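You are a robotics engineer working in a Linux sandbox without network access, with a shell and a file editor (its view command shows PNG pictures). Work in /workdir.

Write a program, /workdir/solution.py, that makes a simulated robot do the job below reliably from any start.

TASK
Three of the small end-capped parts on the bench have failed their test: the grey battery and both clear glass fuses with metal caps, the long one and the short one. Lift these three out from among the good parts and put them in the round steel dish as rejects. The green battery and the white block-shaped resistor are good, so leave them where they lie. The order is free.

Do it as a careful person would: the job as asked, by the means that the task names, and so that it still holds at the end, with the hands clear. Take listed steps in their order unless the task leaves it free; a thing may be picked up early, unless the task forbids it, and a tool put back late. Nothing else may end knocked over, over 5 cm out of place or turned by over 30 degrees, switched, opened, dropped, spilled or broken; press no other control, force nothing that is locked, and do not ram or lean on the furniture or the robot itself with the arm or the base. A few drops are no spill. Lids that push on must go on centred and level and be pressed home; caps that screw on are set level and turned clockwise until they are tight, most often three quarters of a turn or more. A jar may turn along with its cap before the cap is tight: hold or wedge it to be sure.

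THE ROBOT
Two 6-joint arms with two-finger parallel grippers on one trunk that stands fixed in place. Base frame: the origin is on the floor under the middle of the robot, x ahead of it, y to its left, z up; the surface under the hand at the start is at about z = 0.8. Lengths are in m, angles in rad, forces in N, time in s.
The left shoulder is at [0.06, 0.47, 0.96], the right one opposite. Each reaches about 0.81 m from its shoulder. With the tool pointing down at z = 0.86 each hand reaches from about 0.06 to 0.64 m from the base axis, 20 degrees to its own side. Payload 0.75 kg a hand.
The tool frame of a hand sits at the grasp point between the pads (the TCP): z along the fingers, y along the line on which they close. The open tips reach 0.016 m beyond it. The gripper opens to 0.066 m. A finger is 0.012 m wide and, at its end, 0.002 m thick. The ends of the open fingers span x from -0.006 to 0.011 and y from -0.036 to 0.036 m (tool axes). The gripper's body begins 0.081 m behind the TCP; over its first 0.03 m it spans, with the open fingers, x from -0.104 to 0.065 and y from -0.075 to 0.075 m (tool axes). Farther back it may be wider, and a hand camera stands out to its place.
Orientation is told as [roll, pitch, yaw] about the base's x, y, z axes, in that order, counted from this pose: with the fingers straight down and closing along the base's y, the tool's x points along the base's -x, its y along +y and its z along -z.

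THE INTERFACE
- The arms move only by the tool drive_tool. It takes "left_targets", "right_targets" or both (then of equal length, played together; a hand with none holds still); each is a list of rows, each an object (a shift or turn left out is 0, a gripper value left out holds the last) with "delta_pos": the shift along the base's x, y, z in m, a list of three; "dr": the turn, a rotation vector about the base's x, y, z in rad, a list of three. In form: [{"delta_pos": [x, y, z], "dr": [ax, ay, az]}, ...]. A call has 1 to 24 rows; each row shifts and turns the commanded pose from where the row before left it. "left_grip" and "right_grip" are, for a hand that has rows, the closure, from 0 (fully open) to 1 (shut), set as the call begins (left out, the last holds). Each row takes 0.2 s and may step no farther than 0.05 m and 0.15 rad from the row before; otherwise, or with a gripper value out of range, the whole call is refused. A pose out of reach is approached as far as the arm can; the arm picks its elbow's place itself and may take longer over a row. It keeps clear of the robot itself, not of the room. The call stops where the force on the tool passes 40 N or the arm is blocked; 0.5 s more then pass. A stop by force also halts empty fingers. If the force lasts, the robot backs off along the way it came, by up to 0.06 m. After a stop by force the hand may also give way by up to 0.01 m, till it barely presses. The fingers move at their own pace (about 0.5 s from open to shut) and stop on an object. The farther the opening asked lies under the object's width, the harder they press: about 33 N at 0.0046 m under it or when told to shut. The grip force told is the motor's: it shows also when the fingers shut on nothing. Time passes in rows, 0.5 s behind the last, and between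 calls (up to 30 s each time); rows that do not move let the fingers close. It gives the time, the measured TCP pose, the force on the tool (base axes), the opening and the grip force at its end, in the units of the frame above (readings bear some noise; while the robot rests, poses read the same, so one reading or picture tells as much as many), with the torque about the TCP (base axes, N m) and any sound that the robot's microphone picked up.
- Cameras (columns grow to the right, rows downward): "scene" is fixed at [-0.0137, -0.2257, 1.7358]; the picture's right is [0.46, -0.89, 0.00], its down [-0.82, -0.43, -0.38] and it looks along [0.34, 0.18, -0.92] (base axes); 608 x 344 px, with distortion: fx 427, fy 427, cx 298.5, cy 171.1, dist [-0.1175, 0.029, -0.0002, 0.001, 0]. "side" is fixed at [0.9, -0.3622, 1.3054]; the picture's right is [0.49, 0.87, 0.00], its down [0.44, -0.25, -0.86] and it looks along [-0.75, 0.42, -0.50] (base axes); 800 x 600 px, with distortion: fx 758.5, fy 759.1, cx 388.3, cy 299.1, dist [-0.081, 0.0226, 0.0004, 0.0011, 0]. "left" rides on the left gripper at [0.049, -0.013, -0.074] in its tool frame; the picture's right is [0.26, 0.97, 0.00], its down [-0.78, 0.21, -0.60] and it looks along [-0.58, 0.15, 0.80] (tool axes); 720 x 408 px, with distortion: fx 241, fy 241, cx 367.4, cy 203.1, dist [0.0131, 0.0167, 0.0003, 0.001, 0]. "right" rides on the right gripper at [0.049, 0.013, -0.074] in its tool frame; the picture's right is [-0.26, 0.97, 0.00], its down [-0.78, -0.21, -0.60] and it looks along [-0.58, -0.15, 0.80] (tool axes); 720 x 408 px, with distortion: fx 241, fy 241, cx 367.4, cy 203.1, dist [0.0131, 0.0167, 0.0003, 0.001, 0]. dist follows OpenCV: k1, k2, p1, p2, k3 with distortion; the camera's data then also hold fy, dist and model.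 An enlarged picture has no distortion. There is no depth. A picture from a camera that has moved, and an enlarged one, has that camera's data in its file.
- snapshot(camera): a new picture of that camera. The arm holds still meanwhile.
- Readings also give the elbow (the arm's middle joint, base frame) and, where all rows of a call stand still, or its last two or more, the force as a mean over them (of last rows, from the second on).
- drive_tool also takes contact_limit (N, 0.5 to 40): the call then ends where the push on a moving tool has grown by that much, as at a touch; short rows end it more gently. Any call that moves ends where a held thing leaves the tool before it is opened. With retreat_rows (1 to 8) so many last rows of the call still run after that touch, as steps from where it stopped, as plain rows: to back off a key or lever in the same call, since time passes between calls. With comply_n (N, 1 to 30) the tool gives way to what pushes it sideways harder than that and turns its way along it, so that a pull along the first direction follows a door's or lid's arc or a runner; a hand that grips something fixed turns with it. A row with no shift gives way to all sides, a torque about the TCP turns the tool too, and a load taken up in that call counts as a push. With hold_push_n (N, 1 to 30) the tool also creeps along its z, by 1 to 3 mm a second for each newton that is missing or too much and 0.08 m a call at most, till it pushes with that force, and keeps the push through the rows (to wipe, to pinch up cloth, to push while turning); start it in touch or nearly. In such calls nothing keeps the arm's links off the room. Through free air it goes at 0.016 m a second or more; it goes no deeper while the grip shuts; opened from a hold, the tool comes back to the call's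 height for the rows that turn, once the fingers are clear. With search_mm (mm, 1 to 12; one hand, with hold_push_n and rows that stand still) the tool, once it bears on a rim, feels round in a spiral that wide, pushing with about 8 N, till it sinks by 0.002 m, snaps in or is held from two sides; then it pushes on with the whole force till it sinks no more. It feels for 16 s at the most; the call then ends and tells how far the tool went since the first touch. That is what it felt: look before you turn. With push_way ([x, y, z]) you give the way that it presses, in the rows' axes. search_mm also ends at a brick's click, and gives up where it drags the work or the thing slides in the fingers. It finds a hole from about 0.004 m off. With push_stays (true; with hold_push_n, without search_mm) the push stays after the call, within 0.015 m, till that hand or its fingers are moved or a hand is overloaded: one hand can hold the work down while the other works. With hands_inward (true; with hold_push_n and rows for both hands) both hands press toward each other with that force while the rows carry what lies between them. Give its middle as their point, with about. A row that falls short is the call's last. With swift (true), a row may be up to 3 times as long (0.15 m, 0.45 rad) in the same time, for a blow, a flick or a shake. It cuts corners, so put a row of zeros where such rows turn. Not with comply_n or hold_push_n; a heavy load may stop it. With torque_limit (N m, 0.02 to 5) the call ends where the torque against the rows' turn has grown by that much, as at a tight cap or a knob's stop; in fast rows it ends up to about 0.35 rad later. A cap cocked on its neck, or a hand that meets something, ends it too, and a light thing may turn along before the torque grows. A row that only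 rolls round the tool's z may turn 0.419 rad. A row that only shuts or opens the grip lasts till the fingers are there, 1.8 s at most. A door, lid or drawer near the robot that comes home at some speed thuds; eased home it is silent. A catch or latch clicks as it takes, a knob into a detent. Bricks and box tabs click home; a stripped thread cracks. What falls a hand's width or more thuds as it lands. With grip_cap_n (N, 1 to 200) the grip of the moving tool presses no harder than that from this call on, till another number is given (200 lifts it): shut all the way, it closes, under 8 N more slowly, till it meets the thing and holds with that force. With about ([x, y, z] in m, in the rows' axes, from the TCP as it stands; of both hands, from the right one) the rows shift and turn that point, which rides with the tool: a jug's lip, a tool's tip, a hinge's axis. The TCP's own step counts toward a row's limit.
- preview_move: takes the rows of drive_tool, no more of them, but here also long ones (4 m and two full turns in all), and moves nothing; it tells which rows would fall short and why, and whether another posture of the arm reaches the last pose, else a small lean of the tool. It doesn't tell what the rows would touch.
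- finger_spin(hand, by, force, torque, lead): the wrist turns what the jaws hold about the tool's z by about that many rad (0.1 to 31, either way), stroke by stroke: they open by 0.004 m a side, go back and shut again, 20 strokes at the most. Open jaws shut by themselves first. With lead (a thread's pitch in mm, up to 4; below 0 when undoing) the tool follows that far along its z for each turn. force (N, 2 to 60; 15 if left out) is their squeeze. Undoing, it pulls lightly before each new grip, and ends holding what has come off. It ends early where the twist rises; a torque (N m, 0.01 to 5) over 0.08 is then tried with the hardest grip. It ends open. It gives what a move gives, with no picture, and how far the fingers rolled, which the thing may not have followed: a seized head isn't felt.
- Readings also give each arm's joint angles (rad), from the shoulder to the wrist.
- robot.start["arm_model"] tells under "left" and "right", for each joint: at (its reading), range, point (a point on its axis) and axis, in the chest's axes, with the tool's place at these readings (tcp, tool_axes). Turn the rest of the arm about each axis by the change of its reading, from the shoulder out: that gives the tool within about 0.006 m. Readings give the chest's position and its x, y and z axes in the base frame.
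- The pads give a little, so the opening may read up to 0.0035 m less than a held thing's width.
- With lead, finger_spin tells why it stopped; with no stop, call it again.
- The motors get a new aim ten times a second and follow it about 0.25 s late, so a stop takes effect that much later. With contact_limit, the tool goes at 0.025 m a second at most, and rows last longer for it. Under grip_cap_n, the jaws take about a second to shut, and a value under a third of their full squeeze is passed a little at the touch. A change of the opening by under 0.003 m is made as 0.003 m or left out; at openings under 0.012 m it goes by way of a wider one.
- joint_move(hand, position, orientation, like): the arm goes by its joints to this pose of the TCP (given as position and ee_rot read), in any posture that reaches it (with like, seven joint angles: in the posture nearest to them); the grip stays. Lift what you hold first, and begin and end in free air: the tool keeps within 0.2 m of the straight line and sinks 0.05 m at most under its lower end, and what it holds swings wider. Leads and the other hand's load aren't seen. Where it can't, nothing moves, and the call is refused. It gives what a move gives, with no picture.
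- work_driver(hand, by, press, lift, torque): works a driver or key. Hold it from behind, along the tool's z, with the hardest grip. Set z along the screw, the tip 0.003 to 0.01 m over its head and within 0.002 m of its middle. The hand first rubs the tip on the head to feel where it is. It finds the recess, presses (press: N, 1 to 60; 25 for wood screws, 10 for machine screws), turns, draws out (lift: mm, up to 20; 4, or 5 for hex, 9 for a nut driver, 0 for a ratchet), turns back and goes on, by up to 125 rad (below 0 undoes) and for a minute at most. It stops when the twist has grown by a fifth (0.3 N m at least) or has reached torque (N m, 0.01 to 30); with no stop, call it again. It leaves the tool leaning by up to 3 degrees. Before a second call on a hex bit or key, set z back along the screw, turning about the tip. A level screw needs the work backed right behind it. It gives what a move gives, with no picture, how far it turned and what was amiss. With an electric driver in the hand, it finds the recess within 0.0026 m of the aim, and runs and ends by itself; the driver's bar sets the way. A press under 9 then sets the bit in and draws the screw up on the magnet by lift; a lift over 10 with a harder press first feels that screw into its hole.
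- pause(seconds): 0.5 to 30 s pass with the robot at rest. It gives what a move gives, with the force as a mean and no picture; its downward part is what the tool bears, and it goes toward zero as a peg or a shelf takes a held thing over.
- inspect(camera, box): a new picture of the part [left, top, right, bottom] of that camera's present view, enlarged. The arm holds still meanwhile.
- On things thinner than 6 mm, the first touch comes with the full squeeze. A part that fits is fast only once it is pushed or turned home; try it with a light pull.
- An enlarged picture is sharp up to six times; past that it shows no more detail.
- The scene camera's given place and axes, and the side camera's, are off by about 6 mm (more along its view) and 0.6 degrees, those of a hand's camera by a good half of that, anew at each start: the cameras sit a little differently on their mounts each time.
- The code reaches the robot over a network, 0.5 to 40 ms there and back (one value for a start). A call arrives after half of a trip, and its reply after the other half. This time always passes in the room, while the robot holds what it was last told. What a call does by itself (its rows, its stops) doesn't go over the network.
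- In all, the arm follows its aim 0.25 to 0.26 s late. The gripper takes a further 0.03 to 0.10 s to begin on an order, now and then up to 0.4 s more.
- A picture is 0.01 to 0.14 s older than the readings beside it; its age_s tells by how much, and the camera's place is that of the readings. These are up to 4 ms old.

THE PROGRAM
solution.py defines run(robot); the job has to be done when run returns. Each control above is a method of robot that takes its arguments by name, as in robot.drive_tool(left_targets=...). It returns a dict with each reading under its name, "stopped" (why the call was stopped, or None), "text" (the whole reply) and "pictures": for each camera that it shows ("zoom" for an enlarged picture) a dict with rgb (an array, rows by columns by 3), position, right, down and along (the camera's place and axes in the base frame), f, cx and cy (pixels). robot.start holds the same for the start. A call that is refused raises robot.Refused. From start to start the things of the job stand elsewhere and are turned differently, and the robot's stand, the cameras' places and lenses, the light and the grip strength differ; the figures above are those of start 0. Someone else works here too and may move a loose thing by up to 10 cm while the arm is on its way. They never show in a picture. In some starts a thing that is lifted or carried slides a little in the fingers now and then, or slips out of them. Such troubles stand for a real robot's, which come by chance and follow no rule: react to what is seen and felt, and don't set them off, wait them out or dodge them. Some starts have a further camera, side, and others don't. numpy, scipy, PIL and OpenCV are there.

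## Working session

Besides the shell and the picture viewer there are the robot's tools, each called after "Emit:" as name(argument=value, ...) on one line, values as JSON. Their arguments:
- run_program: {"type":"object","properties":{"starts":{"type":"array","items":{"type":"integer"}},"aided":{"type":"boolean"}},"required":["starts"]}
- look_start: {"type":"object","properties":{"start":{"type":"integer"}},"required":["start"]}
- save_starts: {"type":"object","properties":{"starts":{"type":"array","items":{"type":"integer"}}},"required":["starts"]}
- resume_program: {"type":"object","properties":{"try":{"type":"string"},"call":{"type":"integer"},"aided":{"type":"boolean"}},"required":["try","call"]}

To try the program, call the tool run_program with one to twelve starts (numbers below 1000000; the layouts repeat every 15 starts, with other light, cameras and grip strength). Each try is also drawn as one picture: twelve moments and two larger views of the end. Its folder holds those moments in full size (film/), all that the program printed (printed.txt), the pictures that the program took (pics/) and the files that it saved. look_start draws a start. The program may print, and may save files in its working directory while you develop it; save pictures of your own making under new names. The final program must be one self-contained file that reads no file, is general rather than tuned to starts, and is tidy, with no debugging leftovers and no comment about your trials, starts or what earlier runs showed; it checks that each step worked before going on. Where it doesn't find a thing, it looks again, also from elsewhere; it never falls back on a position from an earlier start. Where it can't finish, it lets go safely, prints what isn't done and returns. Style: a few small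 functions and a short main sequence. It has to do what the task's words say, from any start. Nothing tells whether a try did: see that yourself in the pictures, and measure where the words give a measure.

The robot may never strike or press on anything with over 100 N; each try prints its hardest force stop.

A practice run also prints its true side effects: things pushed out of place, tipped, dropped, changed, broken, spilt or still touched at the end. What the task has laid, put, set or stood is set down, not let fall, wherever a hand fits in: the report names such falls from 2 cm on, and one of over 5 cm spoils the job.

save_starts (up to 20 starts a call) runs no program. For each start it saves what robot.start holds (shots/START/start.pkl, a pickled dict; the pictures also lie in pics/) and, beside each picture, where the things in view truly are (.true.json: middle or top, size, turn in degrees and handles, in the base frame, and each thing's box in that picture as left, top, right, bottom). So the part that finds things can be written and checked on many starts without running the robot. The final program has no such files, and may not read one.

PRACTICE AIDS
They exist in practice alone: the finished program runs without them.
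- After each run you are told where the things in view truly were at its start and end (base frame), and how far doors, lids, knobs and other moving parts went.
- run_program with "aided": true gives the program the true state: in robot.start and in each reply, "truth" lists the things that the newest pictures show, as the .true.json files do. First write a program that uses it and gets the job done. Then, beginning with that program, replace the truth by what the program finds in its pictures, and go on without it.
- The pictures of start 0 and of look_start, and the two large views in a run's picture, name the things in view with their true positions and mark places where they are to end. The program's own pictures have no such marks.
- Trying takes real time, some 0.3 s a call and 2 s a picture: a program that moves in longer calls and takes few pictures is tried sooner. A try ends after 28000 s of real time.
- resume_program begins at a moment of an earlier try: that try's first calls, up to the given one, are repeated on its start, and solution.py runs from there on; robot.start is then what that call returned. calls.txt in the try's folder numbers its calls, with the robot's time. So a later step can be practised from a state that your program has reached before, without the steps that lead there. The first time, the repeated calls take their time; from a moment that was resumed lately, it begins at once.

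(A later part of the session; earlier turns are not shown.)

Emit:
run_program(starts=[156,157,158,159,160,161,162,163,164,165,166,167])

```text
start 156: the program ran to its end; ended at 308 s after 388 calls; force stops 0; side effects: none; picture: runs/029_start156/film.png
truly, at the start (base frame, m): grey penlight cell middle [0.357, 0.322, 0.807], turned 147.0 degrees; steel parts dish middle [0.394, -0.11, 0.821], turned -175.0 degrees; long glass fuse middle [0.39, 0.129, 0.803], turned 161.0 degrees; short glass fuse middle [0.41, 0.012, 0.803], turned -6.0 degrees; green penlight cell middle [0.289, 0.27, 0.807], turned 45.0 degrees; cement power resistor middle [0.369, 0.438, 0.804], turned 64.0 degrees; calculator clear key middle [0.541, -0.091, 0.816], slid to -0.0 (shut 0.0, open 0.002); calculator zero key middle [0.541, -0.114, 0.816], slid to -0.0 (shut 0.0, open 0.002); calculator equals key middle [0.541, -0.137, 0.816], slid to -0.0 (shut 0.0, open 0.002); calculator plus key middle [0.541, -0.16, 0.816], slid to -0.0 (shut 0.0, open 0.002); calculator one key middle [0.564, -0.091, 0.816], slid to -0.0 (shut 0.0, open 0.002); calculator two key middle [0.564, -0.114, 0.816], slid to -0.0 (shut 0.0, open 0.002); calculator three key middle [0.564, -0.137, 0.816], slid to -0.0 (shut 0.0, open 0.002); calculator minus key middle [0.564, -0.16, 0.816], slid to -0.0 (shut 0.0, open 0.002); calculator four key middle [0.586, -0.091, 0.816], slid to -0.0 (shut 0.0, open 0.002); calculator five key middle [0.586, -0.114, 0.816], slid to -0.0 (shut 0.0, open 0.002)
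truly, at the end (base frame, m): grey penlight cell middle [0.394, -0.109, 0.821], turned -129.0 degrees; steel parts dish middle [0.394, -0.11, 0.821], turned -175.0 degrees; long glass fuse middle [0.369, -0.091, 0.817], turned -126.0 degrees; short glass fuse middle [0.419, -0.128, 0.817], turned 47.0 degrees; green penlight cell middle [0.289, 0.27, 0.807], turned 45.0 degrees; cement power resistor middle [0.369, 0.438, 0.804], turned 64.0 degrees; red meter lead middle [0.619, -0.542, 0.806]; black meter lead middle [0.626, -0.544, 0.806]; pliers middle [0.63, 0.762, 0.808], turned -10.0 degrees; red meter probe middle [0.646, -0.54, 0.806], turned -90.0 degrees; red meter lead plug middle [0.606, -0.363, 0.84], turned -90.0 degrees
truly, parts that move: calculator clear key slides from 0 (shut) to 2 (open) mm: -0 at the start, -0 to -0 on the way, -0 at the end; calculator zero key slides from 0 (shut) to 2 (open) mm: -0 at the start, -0 to -0 on the way, -0 at the end; calculator equals key slides from 0 (shut) to 2 (open) mm: -0 at the start, -0 to -0 on the way, -0 at the end; calculator plus key slides from 0 (shut) to 2 (open) mm: -0 at the start, -0 to -0 on the way, -0 at the end; calculator one key slides from 0 (shut) to 2 (open) mm: -0 at the start, -0 to -0 on the way, -0 at the end; calculator two key slides from 0 (shut) to 2 (open) mm: -0 at the start, -0 to -0 on the way, -0 at the end; calculator three key slides from 0 (shut) to 2 (open) mm: -0 at the start, -0 to -0 on the way, -0 at the end; calculator minus key slides from 0 (shut) to 2 (open) mm: -0 at the start, -0 to -0 on the way, -0 at the end
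The grey battery and both fuses lie in the dish.

start 157: the program ran to its end; ended at 160 s after 207 calls; force stops 0; side effects: none; picture: runs/029_start157/film.png
truly, at the start (base frame, m): grey penlight cell middle [0.337, -0.02, 0.807], turned -1.0 degrees; steel parts dish middle [0.323, -0.299, 0.821], turned 149.0 degrees; long glass fuse middle [0.269, -0.066, 0.803], turned 17.0 degrees; short glass fuse middle [0.436, -0.131, 0.803], turned -141.0 degrees; green penlight cell middle [0.478, 0.046, 0.807], turned -154.0 degrees; cement power resistor middle [0.414, 0.138, 0.804], turned 138.0 degrees; pen click button middle [0.541, 0.101, 0.804], slid to -0.0 (shut 0.0, open 0.006); red meter lead plug middle [0.606, -0.363, 0.84], turned -90.0 degrees; black meter lead plug middle [0.606, -0.337, 0.84], turned -90.0 degrees; calculator clear key middle [0.541, -0.091, 0.816], slid to -0.0 (shut 0.0, open 0.002); calculator zero key middle [0.541, -0.114, 0.816], slid to -0.0 (shut 0.0, open 0.002); calculator one key middle [0.564, -0.091, 0.816], slid to -0.0 (shut 0.0, open 0.002); ballpoint pen middle [0.608, 0.116, 0.811], turned -167.0 degrees; calculator equals key middle [0.541, -0.137, 0.816], slid to -0.0 (shut 0.0, open 0.002); calculator two key middle [0.564, -0.114, 0.816], slid to -0.0 (shut 0.0, open 0.002); red lead alligator clip middle [0.588, 0.173, 0.803], turned -104.0 degrees
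truly, at the end (base frame, m): grey penlight cell middle [0.34, -0.325, 0.821], turned 22.0 degrees; steel parts dish middle [0.323, -0.299, 0.821], turned 149.0 degrees; long glass fuse middle [0.317, -0.279, 0.817], turned 31.0 degrees; short glass fuse middle [0.353, -0.288, 0.817], turned -153.0 degrees; green penlight cell middle [0.478, 0.046, 0.807], turned -154.0 degrees; cement power resistor middle [0.414, 0.138, 0.804], turned 138.0 degrees; red meter lead middle [0.619, -0.542, 0.806]; black meter lead middle [0.626, -0.544, 0.806]; pliers middle [0.63, 0.762, 0.808], turned -10.0 degrees; red meter probe middle [0.646, -0.54, 0.806], turned -90.0 degrees; red meter lead plug middle [0.606, -0.363, 0.84], turned -90.0 degrees; black meter probe middle [0.646, -0.485, 0.806], turned -90.0 degrees
truly, parts that move: pen click button slides from 0 (shut) to 6 (open) mm: -0 at the start, -0 to -0 on the way, -0 at the end; calculator clear key slides from 0 (shut) to 2 (open) mm: -0 at the start, -0 to -0 on the way, -0 at the end; calculator zero key slides from 0 (shut) to 2 (open) mm: -0 at the start, -0 to -0 on the way, -0 at the end; calculator one key slides from 0 (shut) to 2 (open) mm: -0 at the start, -0 to -0 on the way, -0 at the end; calculator equals key slides from 0 (shut) to 2 (open) mm: -0 at the start, -0 to -0 on the way, -0 at the end; calculator two key slides from 0 (shut) to 2 (open) mm: -0 at the start, -0 to -0 on the way, -0 at the end; multimeter selector turns from 0 (shut) to 120 (open) degrees: 0 at the start, 0 to 0 on the way, 0 at the end; calculator plus key slides from 0 (shut) to 2 (open) mm: -0 at the start, -0 to -0 on the way, -0 at the end
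The grey battery and both fuses lie in the dish.

start 158: the program ran to its end; ended at 149 s after 178 calls; force stops 0; side effects: none; picture: runs/029_start158/film.png
truly, at the start (base frame, m): grey penlight cell middle [0.343, -0.03, 0.807], turned -96.0 degrees; steel parts dish middle [0.328, -0.35, 0.821], turned -19.0 degrees; long glass fuse middle [0.329, -0.231, 0.803], turned 2.0 degrees; short glass fuse middle [0.382, -0.205, 0.803], turned 115.0 degrees; green penlight cell middle [0.491, -0.041, 0.807], turned 59.0 degrees; cement power resistor middle [0.267, -0.046, 0.804], turned -113.0 degrees; red supply lead middle [0.611, 0.338, 0.814]; black supply lead middle [0.645, 0.304, 0.815]; red meter lead plug middle [0.606, -0.413, 0.84], turned -90.0 degrees; black meter lead plug middle [0.606, -0.387, 0.84], turned -90.0 degrees; pliers middle [0.63, 0.712, 0.808], turned -10.0 degrees; red supply lead plug middle [0.784, 0.447, 0.874], turned -90.0 degrees; black supply lead plug middle [0.784, 0.413, 0.874], turned -90.0 degrees; calculator plus key middle [0.541, -0.209, 0.816], slid to -0.0 (shut 0.0, open 0.002); multimeter selector middle [0.66, -0.4, 0.838], turned to 0.0 degrees (shut 0.0, open 120.0); supply mains switch middle [0.794, 0.498, 0.87], turned to 10.0 degrees (shut -10.0, open 10.0)
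truly, at the end (base frame, m): grey penlight cell middle [0.336, -0.373, 0.821], turned -162.0 degrees; steel parts dish middle [0.328, -0.35, 0.821], turned -19.0 degrees; long glass fuse middle [0.313, -0.325, 0.817], turned 28.0 degrees; short glass fuse middle [0.297, -0.357, 0.817], turned 25.0 degrees; green penlight cell middle [0.491, -0.041, 0.807], turned 59.0 degrees; cement power resistor middle [0.267, -0.046, 0.804], turned -113.0 degrees; red meter lead middle [0.62, -0.592, 0.806]; black meter lead middle [0.626, -0.594, 0.806]; pliers middle [0.63, 0.712, 0.808], turned -10.0 degrees; red meter lead plug middle [0.606, -0.413, 0.84], turned -90.0 degrees; black meter lead plug middle [0.606, -0.387, 0.84], turned -90.0 degrees; red meter probe middle [0.646, -0.59, 0.806], turned -90.0 degrees; black meter probe middle [0.646, -0.535, 0.806], turned -90.0 degrees
truly, parts that move: calculator plus key slides from 0 (shut) to 2 (open) mm: -0 at the start, -0 to -0 on the way, -0 at the end; multimeter selector turns from 0 (shut) to 120 (open) degrees: 0 at the start, 0 to 0 on the way, 0 at the end; supply mains switch turns from -10 (shut) to 10 (open) degrees: 10 at the start, 10 to 10 on the way, 10 at the end; calculator minus key slides from 0 (shut) to 2 (open) mm: -0 at the start, -0 to -0 on the way, -0 at the end; calculator equals key slides from 0 (shut) to 2 (open) mm: -0 at the start, -0 to -0 on the way, -0 at the end; pen click button slides from 0 (shut) to 6 (open) mm: -0 at the start, -0 to -0 on the way, -0 at the end; calculator clear key slides from 0 (shut) to 2 (open) mm: -0 at the start, -0 to -0 on the way, -0 at the end; calculator zero key slides from 0 (shut) to 2 (open) mm: -0 at the start, -0 to -0 on the way, -0 at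 the end
The grey battery and both fuses lie in the dish.

start 159: the program ran to its end; ended at 202 s after 253 calls; force stops 0; side effects: none; picture: runs/029_start159/film.png
truly, at the start (base frame, m): grey penlight cell middle [0.47, -0.025, 0.807], turned 82.0 degrees; steel parts dish middle [0.423, -0.308, 0.821], turned -6.0 degrees; long glass fuse middle [0.42, -0.095, 0.803], turned -100.0 degrees; short glass fuse middle [0.486, -0.203, 0.803], turned 67.0 degrees; green penlight cell middle [0.405, 0.008, 0.807], turned 176.0 degrees; cement power resistor middle [0.318, -0.011, 0.804], turned -141.0 degrees; calculator clear key middle [0.541, -0.091, 0.816], slid to -0.0 (shut 0.0, open 0.002); calculator zero key middle [0.541, -0.114, 0.816], slid to -0.0 (shut 0.0, open 0.002); calculator one key middle [0.564, -0.091, 0.816], slid to -0.0 (shut 0.0, open 0.002); calculator equals key middle [0.541, -0.137, 0.816], slid to -0.0 (shut 0.0, open 0.002); calculator two key middle [0.564, -0.114, 0.816], slid to -0.0 (shut 0.0, open 0.002); calculator plus key middle [0.541, -0.16, 0.816], slid to -0.0 (shut 0.0, open 0.002); calculator four key middle [0.586, -0.091, 0.816], slid to -0.0 (shut 0.0, open 0.002); calculator three key middle [0.564, -0.137, 0.816], slid to -0.0 (shut 0.0, open 0.002); ballpoint pen middle [0.608, 0.116, 0.811], turned -167.0 degrees; red lead alligator clip middle [0.588, 0.173, 0.803], turned -104.0 degrees
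truly, at the end (base frame, m): grey penlight cell middle [0.432, -0.331, 0.821], turned 21.0 degrees; steel parts dish middle [0.423, -0.308, 0.821], turned -6.0 degrees; long glass fuse middle [0.415, -0.284, 0.817], turned -151.0 degrees; short glass fuse middle [0.446, -0.294, 0.817], turned 26.0 degrees; green penlight cell middle [0.405, 0.008, 0.807], turned 176.0 degrees; cement power resistor middle [0.318, -0.011, 0.804], turned -141.0 degrees; red meter lead middle [0.619, -0.542, 0.806]; black meter lead middle [0.626, -0.544, 0.806]; pliers middle [0.63, 0.762, 0.808], turned -10.0 degrees; red meter probe middle [0.646, -0.54, 0.806], turned -90.0 degrees; red meter lead plug middle [0.606, -0.363, 0.84], turned -90.0 degrees; black meter probe middle [0.646, -0.485, 0.806], turned -90.0 degrees
truly, parts that move: calculator clear key slides from 0 (shut) to 2 (open) mm: -0 at the start, -0 to -0 on the way, -0 at the end; calculator zero key slides from 0 (shut) to 2 (open) mm: -0 at the start, -0 to -0 on the way, -0 at the end; calculator one key slides from 0 (shut) to 2 (open) mm: -0 at the start, -0 to -0 on the way, -0 at the end; calculator equals key slides from 0 (shut) to 2 (open) mm: -0 at the start, -0 to -0 on the way, -0 at the end; calculator two key slides from 0 (shut) to 2 (open) mm: -0 at the start, -0 to -0 on the way, -0 at the end; calculator plus key slides from 0 (shut) to 2 (open) mm: -0 at the start, -0 to -0 on the way, -0 at the end; calculator four key slides from 0 (shut) to 2 (open) mm: -0 at the start, -0 to -0 on the way, -0 at the end; calculator three key slides from 0 (shut) to 2 (open) mm: -0 at the start, -0 to -0 on the way, -0 at the end
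Looking again: the short fuse is not where it was seen.
The grey battery and both fuses lie in the dish.

start 160: the program ran to its end; ended at 163 s after 199 calls; force stops 0; side effects: none; picture: runs/029_start160/film.png
truly, at the start (base frame, m): grey penlight cell middle [0.325, -0.013, 0.807], turned 22.0 degrees; steel parts dish middle [0.275, -0.255, 0.821], turned 86.0 degrees; long glass fuse middle [0.238, -0.008, 0.803], turned 156.0 degrees; short glass fuse middle [0.422, -0.099, 0.803], turned 33.0 degrees; green penlight cell middle [0.448, 0.034, 0.807], turned 3.0 degrees; cement power resistor middle [0.398, 0.176, 0.804], turned 95.0 degrees; calculator clear key middle [0.491, -0.041, 0.816], slid to -0.0 (shut 0.0, open 0.002); calculator zero key middle [0.491, -0.064, 0.816], slid to -0.0 (shut 0.0, open 0.002); calculator equals key middle [0.491, -0.087, 0.816], slid to -0.0 (shut 0.0, open 0.002); calculator one key middle [0.514, -0.041, 0.816], slid to -0.0 (shut 0.0, open 0.002); calculator plus key middle [0.491, -0.11, 0.816], slid to -0.0 (shut 0.0, open 0.002); calculator two key middle [0.514, -0.064, 0.816], slid to -0.0 (shut 0.0, open 0.002); black meter lead plug middle [0.556, -0.287, 0.84], turned -90.0 degrees; calculator three key middle [0.514, -0.087, 0.816], slid to -0.0 (shut 0.0, open 0.002); red meter lead plug middle [0.556, -0.313, 0.84], turned -90.0 degrees; calculator minus key middle [0.514, -0.11, 0.816], slid to -0.0 (shut 0.0, open 0.002)
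truly, at the end (base frame, m): grey penlight cell middle [0.275, -0.258, 0.821], turned 41.0 degrees; steel parts dish middle [0.275, -0.255, 0.821], turned 86.0 degrees; long glass fuse middle [0.295, -0.281, 0.817], turned -145.0 degrees; short glass fuse middle [0.253, -0.236, 0.817], turned 47.0 degrees; green penlight cell middle [0.448, 0.034, 0.807], turned 3.0 degrees; cement power resistor middle [0.398, 0.176, 0.804], turned 95.0 degrees; red meter lead middle [0.57, -0.492, 0.806]; black meter lead middle [0.576, -0.494, 0.806]; red supply lead middle [0.561, 0.438, 0.814]; pliers middle [0.58, 0.812, 0.808], turned -10.0 degrees; black meter probe middle [0.596, -0.435, 0.806], turned -90.0 degrees; red meter lead plug middle [0.556, -0.313, 0.84], turned -90.0 degrees; black supply lead middle [0.595, 0.404, 0.815]
truly, parts that move: calculator clear key slides from 0 (shut) to 2 (open) mm: -0 at the start, -0 to -0 on the way, -0 at the end; calculator zero key slides from 0 (shut) to 2 (open) mm: -0 at the start, -0 to -0 on the way, -0 at the end; calculator equals key slides from 0 (shut) to 2 (open) mm: -0 at the start, -0 to -0 on the way, -0 at the end; calculator one key slides from 0 (shut) to 2 (open) mm: -0 at the start, -0 to -0 on the way, -0 at the end; calculator plus key slides from 0 (shut) to 2 (open) mm: -0 at the start, -0 to -0 on the way, -0 at the end; calculator two key slides from 0 (shut) to 2 (open) mm: -0 at the start, -0 to -0 on the way, -0 at the end; calculator three key slides from 0 (shut) to 2 (open) mm: -0 at the start, -0 to -0 on the way, -0 at the end; calculator minus key slides from 0 (shut) to 2 (open) mm: -0 at the start, -0 to -0 on the way, -0 at the end
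The grey battery and both fuses lie in the dish.

start 161: the program ran to its end; ended at 363 s after 437 calls; force stops 0; side effects: none; picture: runs/029_start161/film.png
truly, at the start (base frame, m): grey penlight cell middle [0.46, 0.181, 0.807], turned 109.0 degrees; steel parts dish middle [0.395, -0.077, 0.821], turned 174.0 degrees; long glass fuse middle [0.286, 0.159, 0.803], turned 157.0 degrees; short glass fuse middle [0.298, 0.075, 0.803], turned 166.0 degrees; green penlight cell middle [0.484, 0.053, 0.807], turned -178.0 degrees; cement power resistor middle [0.292, 0.29, 0.804], turned 6.0 degrees; red lead alligator clip middle [0.588, 0.173, 0.803], turned -104.0 degrees; pen click button middle [0.541, 0.101, 0.804], slid to -0.0 (shut 0.0, open 0.006); red lead clip jaw middle [0.607, 0.162, 0.804], turned to -0.0 degrees (shut 0.0, open 21.0); red supply lead middle [0.611, 0.388, 0.814]; ballpoint pen middle [0.608, 0.116, 0.811], turned -167.0 degrees; black supply lead middle [0.645, 0.354, 0.815]; black lead alligator clip middle [0.65, 0.176, 0.803], turned -98.0 degrees; calculator clear key middle [0.541, -0.091, 0.816], slid to -0.0 (shut 0.0, open 0.002); black lead clip jaw middle [0.67, 0.167, 0.804], turned to -0.0 degrees (shut 0.0, open 21.0); ten-way switch block middle [0.67, 0.143, 0.81], turned -90.0 degrees
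truly, at the end (base frame, m): grey penlight cell middle [0.395, -0.08, 0.821], turned -127.0 degrees; steel parts dish middle [0.395, -0.077, 0.821], turned 174.0 degrees; long glass fuse middle [0.422, -0.095, 0.817], turned -130.0 degrees; short glass fuse middle [0.378, -0.055, 0.817], turned -124.0 degrees; green penlight cell middle [0.484, 0.053, 0.807], turned -178.0 degrees; cement power resistor middle [0.292, 0.29, 0.804], turned 6.0 degrees; red meter lead middle [0.62, -0.542, 0.806]; black meter lead middle [0.626, -0.544, 0.806]; pliers middle [0.63, 0.762, 0.808], turned -10.0 degrees; red meter probe middle [0.646, -0.54, 0.806], turned -90.0 degrees; red meter lead plug middle [0.606, -0.363, 0.84], turned -90.0 degrees
truly, parts that move: pen click button slides from 0 (shut) to 6 (open) mm: -0 at the start, -0 to -0 on the way, -0 at the end; red lead clip jaw turns from 0 (shut) to 21 (open) degrees: -0 at the start, -0 to -0 on the way, -0 at the end; calculator clear key slides from 0 (shut) to 2 (open) mm: -0 at the start, -0 to -0 on the way, -0 at the end; black lead clip jaw turns from 0 (shut) to 21 (open) degrees: -0 at the start, -0 to -0 on the way, -0 at the end; calculator zero key slides from 0 (shut) to 2 (open) mm: -0 at the start, -0 to -0 on the way, -0 at the end; calculator equals key slides from 0 (shut) to 2 (open) mm: -0 at the start, -0 to -0 on the way, -0 at the end; calculator one key slides from 0 (shut) to 2 (open) mm: -0 at the start, -0 to -0 on the way, -0 at the end; calculator plus key slides from 0 (shut) to 2 (open) mm: -0 at the start, -0 to -0 on the way, -0 at the end
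Looking again: left arm: stopped in row 6 (left hand): the held thing left the tool; the commanded pose is now the measured one.
The grey battery and both fuses lie in the dish.

start 162: the program ran to its end; ended at 170 s after 208 calls; force stops 0; side effects: none; picture: runs/029_start162/film.png
truly, at the start (base frame, m): grey penlight cell middle [0.329, 0.196, 0.807], turned -151.0 degrees; steel parts dish middle [0.333, -0.088, 0.821], turned -62.0 degrees; long glass fuse middle [0.421, 0.115, 0.803], turned -168.0 degrees; short glass fuse middle [0.344, 0.079, 0.803], turned -143.0 degrees; green penlight cell middle [0.361, 0.138, 0.807], turned -152.0 degrees; cement power resistor middle [0.413, 0.458, 0.804], turned -165.0 degrees; pen click button middle [0.541, 0.101, 0.804], slid to -0.0 (shut 0.0, open 0.006); calculator clear key middle [0.541, -0.091, 0.816], slid to -0.0 (shut 0.0, open 0.002); calculator zero key middle [0.541, -0.114, 0.816], slid to -0.0 (shut 0.0, open 0.002); calculator equals key middle [0.541, -0.137, 0.816], slid to -0.0 (shut 0.0, open 0.002); red lead alligator clip middle [0.588, 0.173, 0.803], turned -104.0 degrees; calculator plus key middle [0.541, -0.16, 0.816], slid to -0.0 (shut 0.0, open 0.002); calculator one key middle [0.564, -0.091, 0.816], slid to -0.0 (shut 0.0, open 0.002); calculator two key middle [0.564, -0.114, 0.816], slid to -0.0 (shut 0.0, open 0.002); calculator three key middle [0.564, -0.137, 0.816], slid to -0.0 (shut 0.0, open 0.002); ballpoint pen middle [0.608, 0.116, 0.811], turned -167.0 degrees
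truly, at the end (base frame, m): grey penlight cell middle [0.357, -0.07, 0.821], turned 120.0 degrees; steel parts dish middle [0.333, -0.088, 0.821], turned -62.0 degrees; long glass fuse middle [0.309, -0.097, 0.817], turned 114.0 degrees; short glass fuse middle [0.322, -0.054, 0.817], turned 118.0 degrees; green penlight cell middle [0.361, 0.138, 0.807], turned -152.0 degrees; cement power resistor middle [0.413, 0.458, 0.804], turned -165.0 degrees; red meter lead middle [0.619, -0.542, 0.806]; black meter lead middle [0.626, -0.544, 0.806]; pliers middle [0.63, 0.762, 0.808], turned -10.0 degrees; red meter probe middle [0.646, -0.54, 0.806], turned -90.0 degrees
truly, parts that move: pen click button slides from 0 (shut) to 6 (open) mm: -0 at the start, -0 to -0 on the way, -0 at the end; calculator clear key slides from 0 (shut) to 2 (open) mm: -0 at the start, -0 to -0 on the way, -0 at the end; calculator zero key slides from 0 (shut) to 2 (open) mm: -0 at the start, -0 to -0 on the way, -0 at the end; calculator equals key slides from 0 (shut) to 2 (open) mm: -0 at the start, -0 to -0 on the way, -0 at the end; calculator plus key slides from 0 (shut) to 2 (open) mm: -0 at the start, -0 to -0 on the way, -0 at the end; calculator one key slides from 0 (shut) to 2 (open) mm: -0 at the start, -0 to -0 on the way, -0 at the end; calculator two key slides from 0 (shut) to 2 (open) mm: -0 at the start, -0 to -0 on the way, -0 at the end; calculator three key slides from 0 (shut) to 2 (open) mm: -0 at the start, -0 to -0 on the way, -0 at the end
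The grey battery and both fuses lie in the dish.

start 163: the program ran to its end; ended at 333 s after 382 calls; force stops 0; side effects: none; picture: runs/029_start163/film.png
truly, at the start (base frame, m): grey penlight cell middle [0.368, 0.224, 0.807], turned 179.0 degrees; steel parts dish middle [0.399, -0.086, 0.821], turned 179.0 degrees; long glass fuse middle [0.386, 0.161, 0.803], turned 16.0 degrees; short glass fuse middle [0.491, 0.12, 0.803], turned 121.0 degrees; green penlight cell middle [0.474, 0.378, 0.807], turned 123.0 degrees; cement power resistor middle [0.294, 0.337, 0.804], turned -35.0 degrees; calculator clear key middle [0.541, -0.141, 0.816], slid to -0.0 (shut 0.0, open 0.002); calculator zero key middle [0.541, -0.164, 0.816], slid to -0.0 (shut 0.0, open 0.002); calculator one key middle [0.564, -0.141, 0.816], slid to -0.0 (shut 0.0, open 0.002); calculator equals key middle [0.541, -0.187, 0.816], slid to -0.0 (shut 0.0, open 0.002); pen click button middle [0.541, 0.051, 0.804], slid to -0.0 (shut 0.0, open 0.006); calculator two key middle [0.564, -0.164, 0.816], slid to -0.0 (shut 0.0, open 0.002); calculator plus key middle [0.541, -0.21, 0.816], slid to -0.0 (shut 0.0, open 0.002); calculator three key middle [0.564, -0.187, 0.816], slid to -0.0 (shut 0.0, open 0.002); calculator four key middle [0.586, -0.141, 0.816], slid to -0.0 (shut 0.0, open 0.002); calculator five key middle [0.586, -0.164, 0.816], slid to -0.0 (shut 0.0, open 0.002)
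truly, at the end (base frame, m): grey penlight cell middle [0.408, -0.107, 0.821], turned -133.0 degrees; steel parts dish middle [0.397, -0.084, 0.821], turned 180.0 degrees; long glass fuse middle [0.374, -0.065, 0.817], turned 53.0 degrees; short glass fuse middle [0.403, -0.057, 0.817], turned -129.0 degrees; green penlight cell middle [0.474, 0.378, 0.807], turned 123.0 degrees; cement power resistor middle [0.294, 0.337, 0.804], turned -35.0 degrees; pliers middle [0.63, 0.712, 0.808], turned -10.0 degrees; red meter lead middle [0.619, -0.592, 0.806]; black meter lead middle [0.626, -0.594, 0.806]; red meter lead plug middle [0.606, -0.413, 0.84], turned -90.0 degrees; black meter lead plug middle [0.606, -0.387, 0.84], turned -90.0 degrees; red meter probe middle [0.646, -0.59, 0.806], turned -90.0 degrees
truly, parts that move: calculator clear key slides from 0 (shut) to 2 (open) mm: -0 at the start, -0 to -0 on the way, -0 at the end; calculator zero key slides from 0 (shut) to 2 (open) mm: -0 at the start, -0 to -0 on the way, -0 at the end; calculator one key slides from 0 (shut) to 2 (open) mm: -0 at the start, -0 to -0 on the way, -0 at the end; calculator equals key slides from 0 (shut) to 2 (open) mm: -0 at the start, -0 to -0 on the way, -0 at the end; pen click button slides from 0 (shut) to 6 (open) mm: -0 at the start, -0 to -0 on the way, -0 at the end; calculator two key slides from 0 (shut) to 2 (open) mm: -0 at the start, -0 to -0 on the way, -0 at the end; calculator plus key slides from 0 (shut) to 2 (open) mm: -0 at the start, -0 to -0 on the way, -0 at the end; calculator three key slides from 0 (shut) to 2 (open) mm: -0 at the start, -0 to -0 on the way, -0 at the end
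The grey battery and both fuses lie in the dish.

start 164: the program ran to its end; ended at 171 s after 207 calls; force stops 0; side effects: none; picture: runs/029_start164/film.png
truly, at the start (base frame, m): grey penlight cell middle [0.3, 0.398, 0.807], turned 27.0 degrees; steel parts dish middle [0.337, -0.053, 0.821], turned -170.0 degrees; long glass fuse middle [0.36, 0.168, 0.803], turned -16.0 degrees; short glass fuse middle [0.436, 0.18, 0.803], turned -86.0 degrees; green penlight cell middle [0.354, 0.25, 0.807], turned 167.0 degrees; cement power resistor middle [0.237, 0.311, 0.804], turned -78.0 degrees; red meter lead plug middle [0.556, -0.363, 0.84], turned -90.0 degrees; black meter lead plug middle [0.556, -0.337, 0.84], turned -90.0 degrees; red meter lead middle [0.57, -0.542, 0.806]; black meter lead middle [0.576, -0.544, 0.806]; black meter probe middle [0.596, -0.485, 0.806], turned -90.0 degrees; multimeter selector middle [0.61, -0.35, 0.838], turned to 0.0 degrees (shut 0.0, open 120.0); red meter probe middle [0.596, -0.54, 0.806], turned -90.0 degrees; multimeter middle [0.62, -0.35, 0.817], turned -90.0 degrees; calculator plus key middle [0.491, -0.16, 0.816], slid to -0.0 (shut 0.0, open 0.002); calculator minus key middle [0.514, -0.16, 0.816], slid to -0.0 (shut 0.0, open 0.002)
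truly, at the end (base frame, m): grey penlight cell middle [0.363, -0.036, 0.821], turned -57.0 degrees; steel parts dish middle [0.339, -0.052, 0.821], turned -171.0 degrees; long glass fuse middle [0.315, -0.055, 0.817], turned -63.0 degrees; short glass fuse middle [0.328, -0.02, 0.817], turned -59.0 degrees; green penlight cell middle [0.354, 0.25, 0.807], turned 167.0 degrees; cement power resistor middle [0.237, 0.311, 0.804], turned -78.0 degrees; red meter lead middle [0.57, -0.542, 0.806]; black meter lead middle [0.576, -0.544, 0.806]; red meter probe middle [0.596, -0.54, 0.806], turned -90.0 degrees; pliers middle [0.58, 0.762, 0.808], turned -10.0 degrees; black meter probe middle [0.596, -0.485, 0.806], turned -90.0 degrees; red meter lead plug middle [0.556, -0.363, 0.84], turned -90.0 degrees; black meter lead plug middle [0.556, -0.337, 0.84], turned -90.0 degrees; red supply lead middle [0.561, 0.388, 0.814]
truly, parts that move: multimeter selector turns from 0 (shut) to 120 (open) degrees: 0 at the start, 0 to 0 on the way, 0 at the end; calculator plus key slides from 0 (shut) to 2 (open) mm: -0 at the start, -0 to -0 on the way, -0 at the end; calculator minus key slides from 0 (shut) to 2 (open) mm: -0 at the start, -0 to -0 on the way, -0 at the end; red lead clip jaw turns from 0 (shut) to 21 (open) degrees: 0 at the start, 0 to 0 on the way, 0 at the end; pen click button slides from 0 (shut) to 6 (open) mm: -0 at the start, -0 to -0 on the way, -0 at the end; calculator clear key slides from 0 (shut) to 2 (open) mm: -0 at the start, -0 to -0 on the way, -0 at the end; calculator zero key slides from 0 (shut) to 2 (open) mm: -0 at the start, -0 to -0 on the way, -0 at the end; calculator one key slides from 0 (shut) to 2 (open) mm: -0 at the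 start, -0 to -0 on the way, -0 at the end
The grey battery and both fuses lie in the dish.

start 165: the program ran to its end; ended at 161 s after 206 calls; force stops 0; side effects: none; picture: runs/029_start165/film.png
truly, at the start (base frame, m): grey penlight cell middle [0.312, 0.005, 0.807], turned 51.0 degrees; steel parts dish middle [0.317, -0.208, 0.821], turned 155.0 degrees; long glass fuse middle [0.238, -0.039, 0.803], turned -84.0 degrees; short glass fuse middle [0.415, -0.034, 0.803], turned 109.0 degrees; green penlight cell middle [0.367, -0.011, 0.807], turned -110.0 degrees; cement power resistor middle [0.425, 0.178, 0.804], turned 152.0 degrees; calculator plus key middle [0.491, -0.16, 0.816], slid to -0.0 (shut 0.0, open 0.002); calculator equals key middle [0.491, -0.137, 0.816], slid to -0.0 (shut 0.0, open 0.002); calculator minus key middle [0.514, -0.16, 0.816], slid to -0.0 (shut 0.0, open 0.002); calculator zero key middle [0.491, -0.114, 0.816], slid to -0.0 (shut 0.0, open 0.002); calculator three key middle [0.514, -0.137, 0.816], slid to -0.0 (shut 0.0, open 0.002); calculator clear key middle [0.491, -0.091, 0.816], slid to -0.0 (shut 0.0, open 0.002); calculator two key middle [0.514, -0.114, 0.816], slid to -0.0 (shut 0.0, open 0.002); calculator times key middle [0.536, -0.16, 0.816], slid to -0.0 (shut 0.0, open 0.002); calculator six key middle [0.536, -0.137, 0.816], slid to -0.0 (shut 0.0, open 0.002); calculator one key middle [0.514, -0.091, 0.816], slid to -0.0 (shut 0.0, open 0.002)
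truly, at the end (base frame, m): grey penlight cell middle [0.335, -0.226, 0.821], turned 42.0 degrees; steel parts dish middle [0.317, -0.208, 0.821], turned 155.0 degrees; long glass fuse middle [0.302, -0.19, 0.817], turned -130.0 degrees; short glass fuse middle [0.297, -0.231, 0.817], turned 46.0 degrees; green penlight cell middle [0.367, -0.011, 0.807], turned -110.0 degrees; cement power resistor middle [0.425, 0.178, 0.804], turned 152.0 degrees; red meter lead middle [0.569, -0.542, 0.806]; black meter lead middle [0.576, -0.544, 0.806]; pliers middle [0.58, 0.762, 0.808], turned -10.0 degrees; red meter probe middle [0.596, -0.54, 0.806], turned -90.0 degrees; red meter lead plug middle [0.556, -0.363, 0.84], turned -90.0 degrees; black meter probe middle [0.596, -0.485, 0.806], turned -90.0 degrees; red supply lead middle [0.561, 0.388, 0.814]; black meter lead plug middle [0.556, -0.337, 0.84], turned -90.0 degrees
truly, parts that move: calculator plus key slides from 0 (shut) to 2 (open) mm: -0 at the start, -0 to -0 on the way, -0 at the end; calculator equals key slides from 0 (shut) to 2 (open) mm: -0 at the start, -0 to -0 on the way, -0 at the end; calculator minus key slides from 0 (shut) to 2 (open) mm: -0 at the start, -0 to -0 on the way, -0 at the end; calculator zero key slides from 0 (shut) to 2 (open) mm: -0 at the start, -0 to -0 on the way, -0 at the end; calculator three key slides from 0 (shut) to 2 (open) mm: -0 at the start, -0 to -0 on the way, -0 at the end; calculator clear key slides from 0 (shut) to 2 (open) mm: -0 at the start, -0 to -0 on the way, -0 at the end; calculator two key slides from 0 (shut) to 2 (open) mm: -0 at the start, -0 to -0 on the way, -0 at the end; calculator times key slides from 0 (shut) to 2 (open) mm: -0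 at the start, -0 to -0 on the way, -0 at the end
The grey battery and both fuses lie in the dish.

start 166: the program ran to its end; ended at 184 s after 242 calls; force stops 0; side effects: none; picture: runs/029_start166/film.png
truly, at the start (base frame, m): grey penlight cell middle [0.4, 0.386, 0.807], turned -177.0 degrees; steel parts dish middle [0.431, 0.056, 0.821], turned -47.0 degrees; long glass fuse middle [0.355, 0.283, 0.803], turned -118.0 degrees; short glass fuse middle [0.419, 0.274, 0.803], turned 83.0 degrees; green penlight cell middle [0.452, 0.236, 0.807], turned 87.0 degrees; cement power resistor middle [0.504, 0.416, 0.804], turned 40.0 degrees; calculator clear key middle [0.591, -0.091, 0.816], slid to -0.0 (shut 0.0, open 0.002); pen click button middle [0.591, 0.101, 0.804], slid to -0.0 (shut 0.0, open 0.006); calculator zero key middle [0.591, -0.114, 0.816], slid to -0.0 (shut 0.0, open 0.002); calculator equals key middle [0.591, -0.137, 0.816], slid to -0.0 (shut 0.0, open 0.002); calculator one key middle [0.614, -0.091, 0.816], slid to -0.0 (shut 0.0, open 0.002); calculator plus key middle [0.591, -0.16, 0.816], slid to -0.0 (shut 0.0, open 0.002); calculator two key middle [0.614, -0.114, 0.816], slid to -0.0 (shut 0.0, open 0.002); calculator three key middle [0.614, -0.137, 0.816], slid to -0.0 (shut 0.0, open 0.002); calculator four key middle [0.636, -0.091, 0.816], slid to -0.0 (shut 0.0, open 0.002); calculator minus key middle [0.614, -0.16, 0.816], slid to -0.0 (shut 0.0, open 0.002)
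truly, at the end (base frame, m): grey penlight cell middle [0.409, 0.04, 0.821], turned 128.0 degrees; steel parts dish middle [0.431, 0.056, 0.821], turned -47.0 degrees; long glass fuse middle [0.45, 0.077, 0.817], turned 133.0 degrees; short glass fuse middle [0.415, 0.083, 0.817], turned 131.0 degrees; green penlight cell middle [0.452, 0.236, 0.807], turned 87.0 degrees; cement power resistor middle [0.504, 0.416, 0.804], turned 40.0 degrees
truly, parts that move: calculator clear key slides from 0 (shut) to 2 (open) mm: -0 at the start, -0 to -0 on the way, -0 at the end; pen click button slides from 0 (shut) to 6 (open) mm: -0 at the start, -0 to -0 on the way, -0 at the end; calculator zero key slides from 0 (shut) to 2 (open) mm: -0 at the start, -0 to -0 on the way, -0 at the end; calculator equals key slides from 0 (shut) to 2 (open) mm: -0 at the start, -0 to -0 on the way, -0 at the end; calculator one key slides from 0 (shut) to 2 (open) mm: -0 at the start, -0 to -0 on the way, -0 at the end; calculator plus key slides from 0 (shut) to 2 (open) mm: -0 at the start, -0 to -0 on the way, -0 at the end; calculator two key slides from 0 (shut) to 2 (open) mm: -0 at the start, -0 to -0 on the way, -0 at the end; calculator three key slides from 0 (shut) to 2 (open) mm: -0 at the start, -0 to -0 on the way, -0 at the end
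Looking again: the short fuse is not where it was seen.
The grey battery and both fuses lie in the dish.

start 167: the program ran to its end; ended at 283 s after 341 calls; force stops 0; side effects: none; picture: runs/029_start167/film.png
truly, at the start (base frame, m): grey penlight cell middle [0.262, 0.284, 0.807], turned 78.0 degrees; steel parts dish middle [0.353, -0.029, 0.821], turned -75.0 degrees; long glass fuse middle [0.252, 0.381, 0.803], turned 78.0 degrees; short glass fuse middle [0.364, 0.128, 0.803], turned -148.0 degrees; green penlight cell middle [0.334, 0.258, 0.807], turned 83.0 degrees; cement power resistor middle [0.377, 0.423, 0.804], turned -93.0 degrees; red meter lead plug middle [0.556, -0.363, 0.84], turned -90.0 degrees; black meter lead plug middle [0.556, -0.337, 0.84], turned -90.0 degrees; red meter lead middle [0.57, -0.542, 0.806]; black meter lead middle [0.576, -0.544, 0.806]; black meter probe middle [0.596, -0.485, 0.806], turned -90.0 degrees; multimeter selector middle [0.61, -0.35, 0.838], turned to 0.0 degrees (shut 0.0, open 120.0); red meter probe middle [0.596, -0.54, 0.806], turned -90.0 degrees; multimeter middle [0.62, -0.35, 0.817], turned -90.0 degrees; calculator plus key middle [0.491, -0.159, 0.816], slid to -0.0 (shut 0.0, open 0.002); calculator minus key middle [0.514, -0.159, 0.816], slid to -0.0 (shut 0.0, open 0.002)
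truly, at the end (base frame, m): grey penlight cell middle [0.363, 0.002, 0.821], turned 126.0 degrees; steel parts dish middle [0.354, -0.027, 0.821], turned -76.0 degrees; long glass fuse middle [0.381, 0.0, 0.817], turned 125.0 degrees; short glass fuse middle [0.325, -0.032, 0.817], turned 122.0 degrees; green penlight cell middle [0.334, 0.258, 0.807], turned 83.0 degrees; cement power resistor middle [0.377, 0.423, 0.804], turned -93.0 degrees; red meter lead middle [0.57, -0.542, 0.806]; black meter lead middle [0.576, -0.544, 0.806]; red meter probe middle [0.596, -0.54, 0.806], turned -90.0 degrees; pliers middle [0.58, 0.762, 0.808], turned -10.0 degrees; black meter probe middle [0.596, -0.485, 0.806], turned -90.0 degrees; red meter lead plug middle [0.556, -0.363, 0.84], turned -90.0 degrees; red supply lead middle [0.561, 0.388, 0.814]; black meter lead plug middle [0.556, -0.337, 0.84], turned -90.0 degrees
truly, parts that move: multimeter selector turns from 0 (shut) to 120 (open) degrees: 0 at the start, 0 to 0 on the way, 0 at the end; calculator plus key slides from 0 (shut) to 2 (open) mm: -0 at the start, -0 to -0 on the way, -0 at the end; calculator minus key slides from 0 (shut) to 2 (open) mm: -0 at the start, -0 to -0 on the way, -0 at the end; red lead clip jaw turns from 0 (shut) to 21 (open) degrees: 0 at the start, 0 to 0 on the way, 0 at the end; black lead clip jaw turns from 0 (shut) to 21 (open) degrees: 0 at the start, 0 to 0 on the way, 0 at the end; pen click button slides from 0 (shut) to 6 (open) mm: -0 at the start, -0 to -0 on the way, -0 at the end; calculator clear key slides from 0 (shut) to 2 (open) mm: -0 at the start, -0 to -0 on the way, -0 at the end; calculator one key slides from 0 (shut) to 2 (open) mm: -0 at the start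, -0 to -0 on the way, -0 at the end
Looking again: left arm: stopped in row 5 (left hand): the held thing left the tool; the commanded pose is now the measured one.
Looking again: the grey battery is not where it was seen.
Looking again: left arm: stopped in row 6 (left hand): the held thing left the tool; the commanded pose is now the measured one.
Looking again: left arm: stopped in row 6 (left hand): the held thing left the tool; the commanded pose is now the measured one.
The grey battery and both fuses lie in the dish.
```

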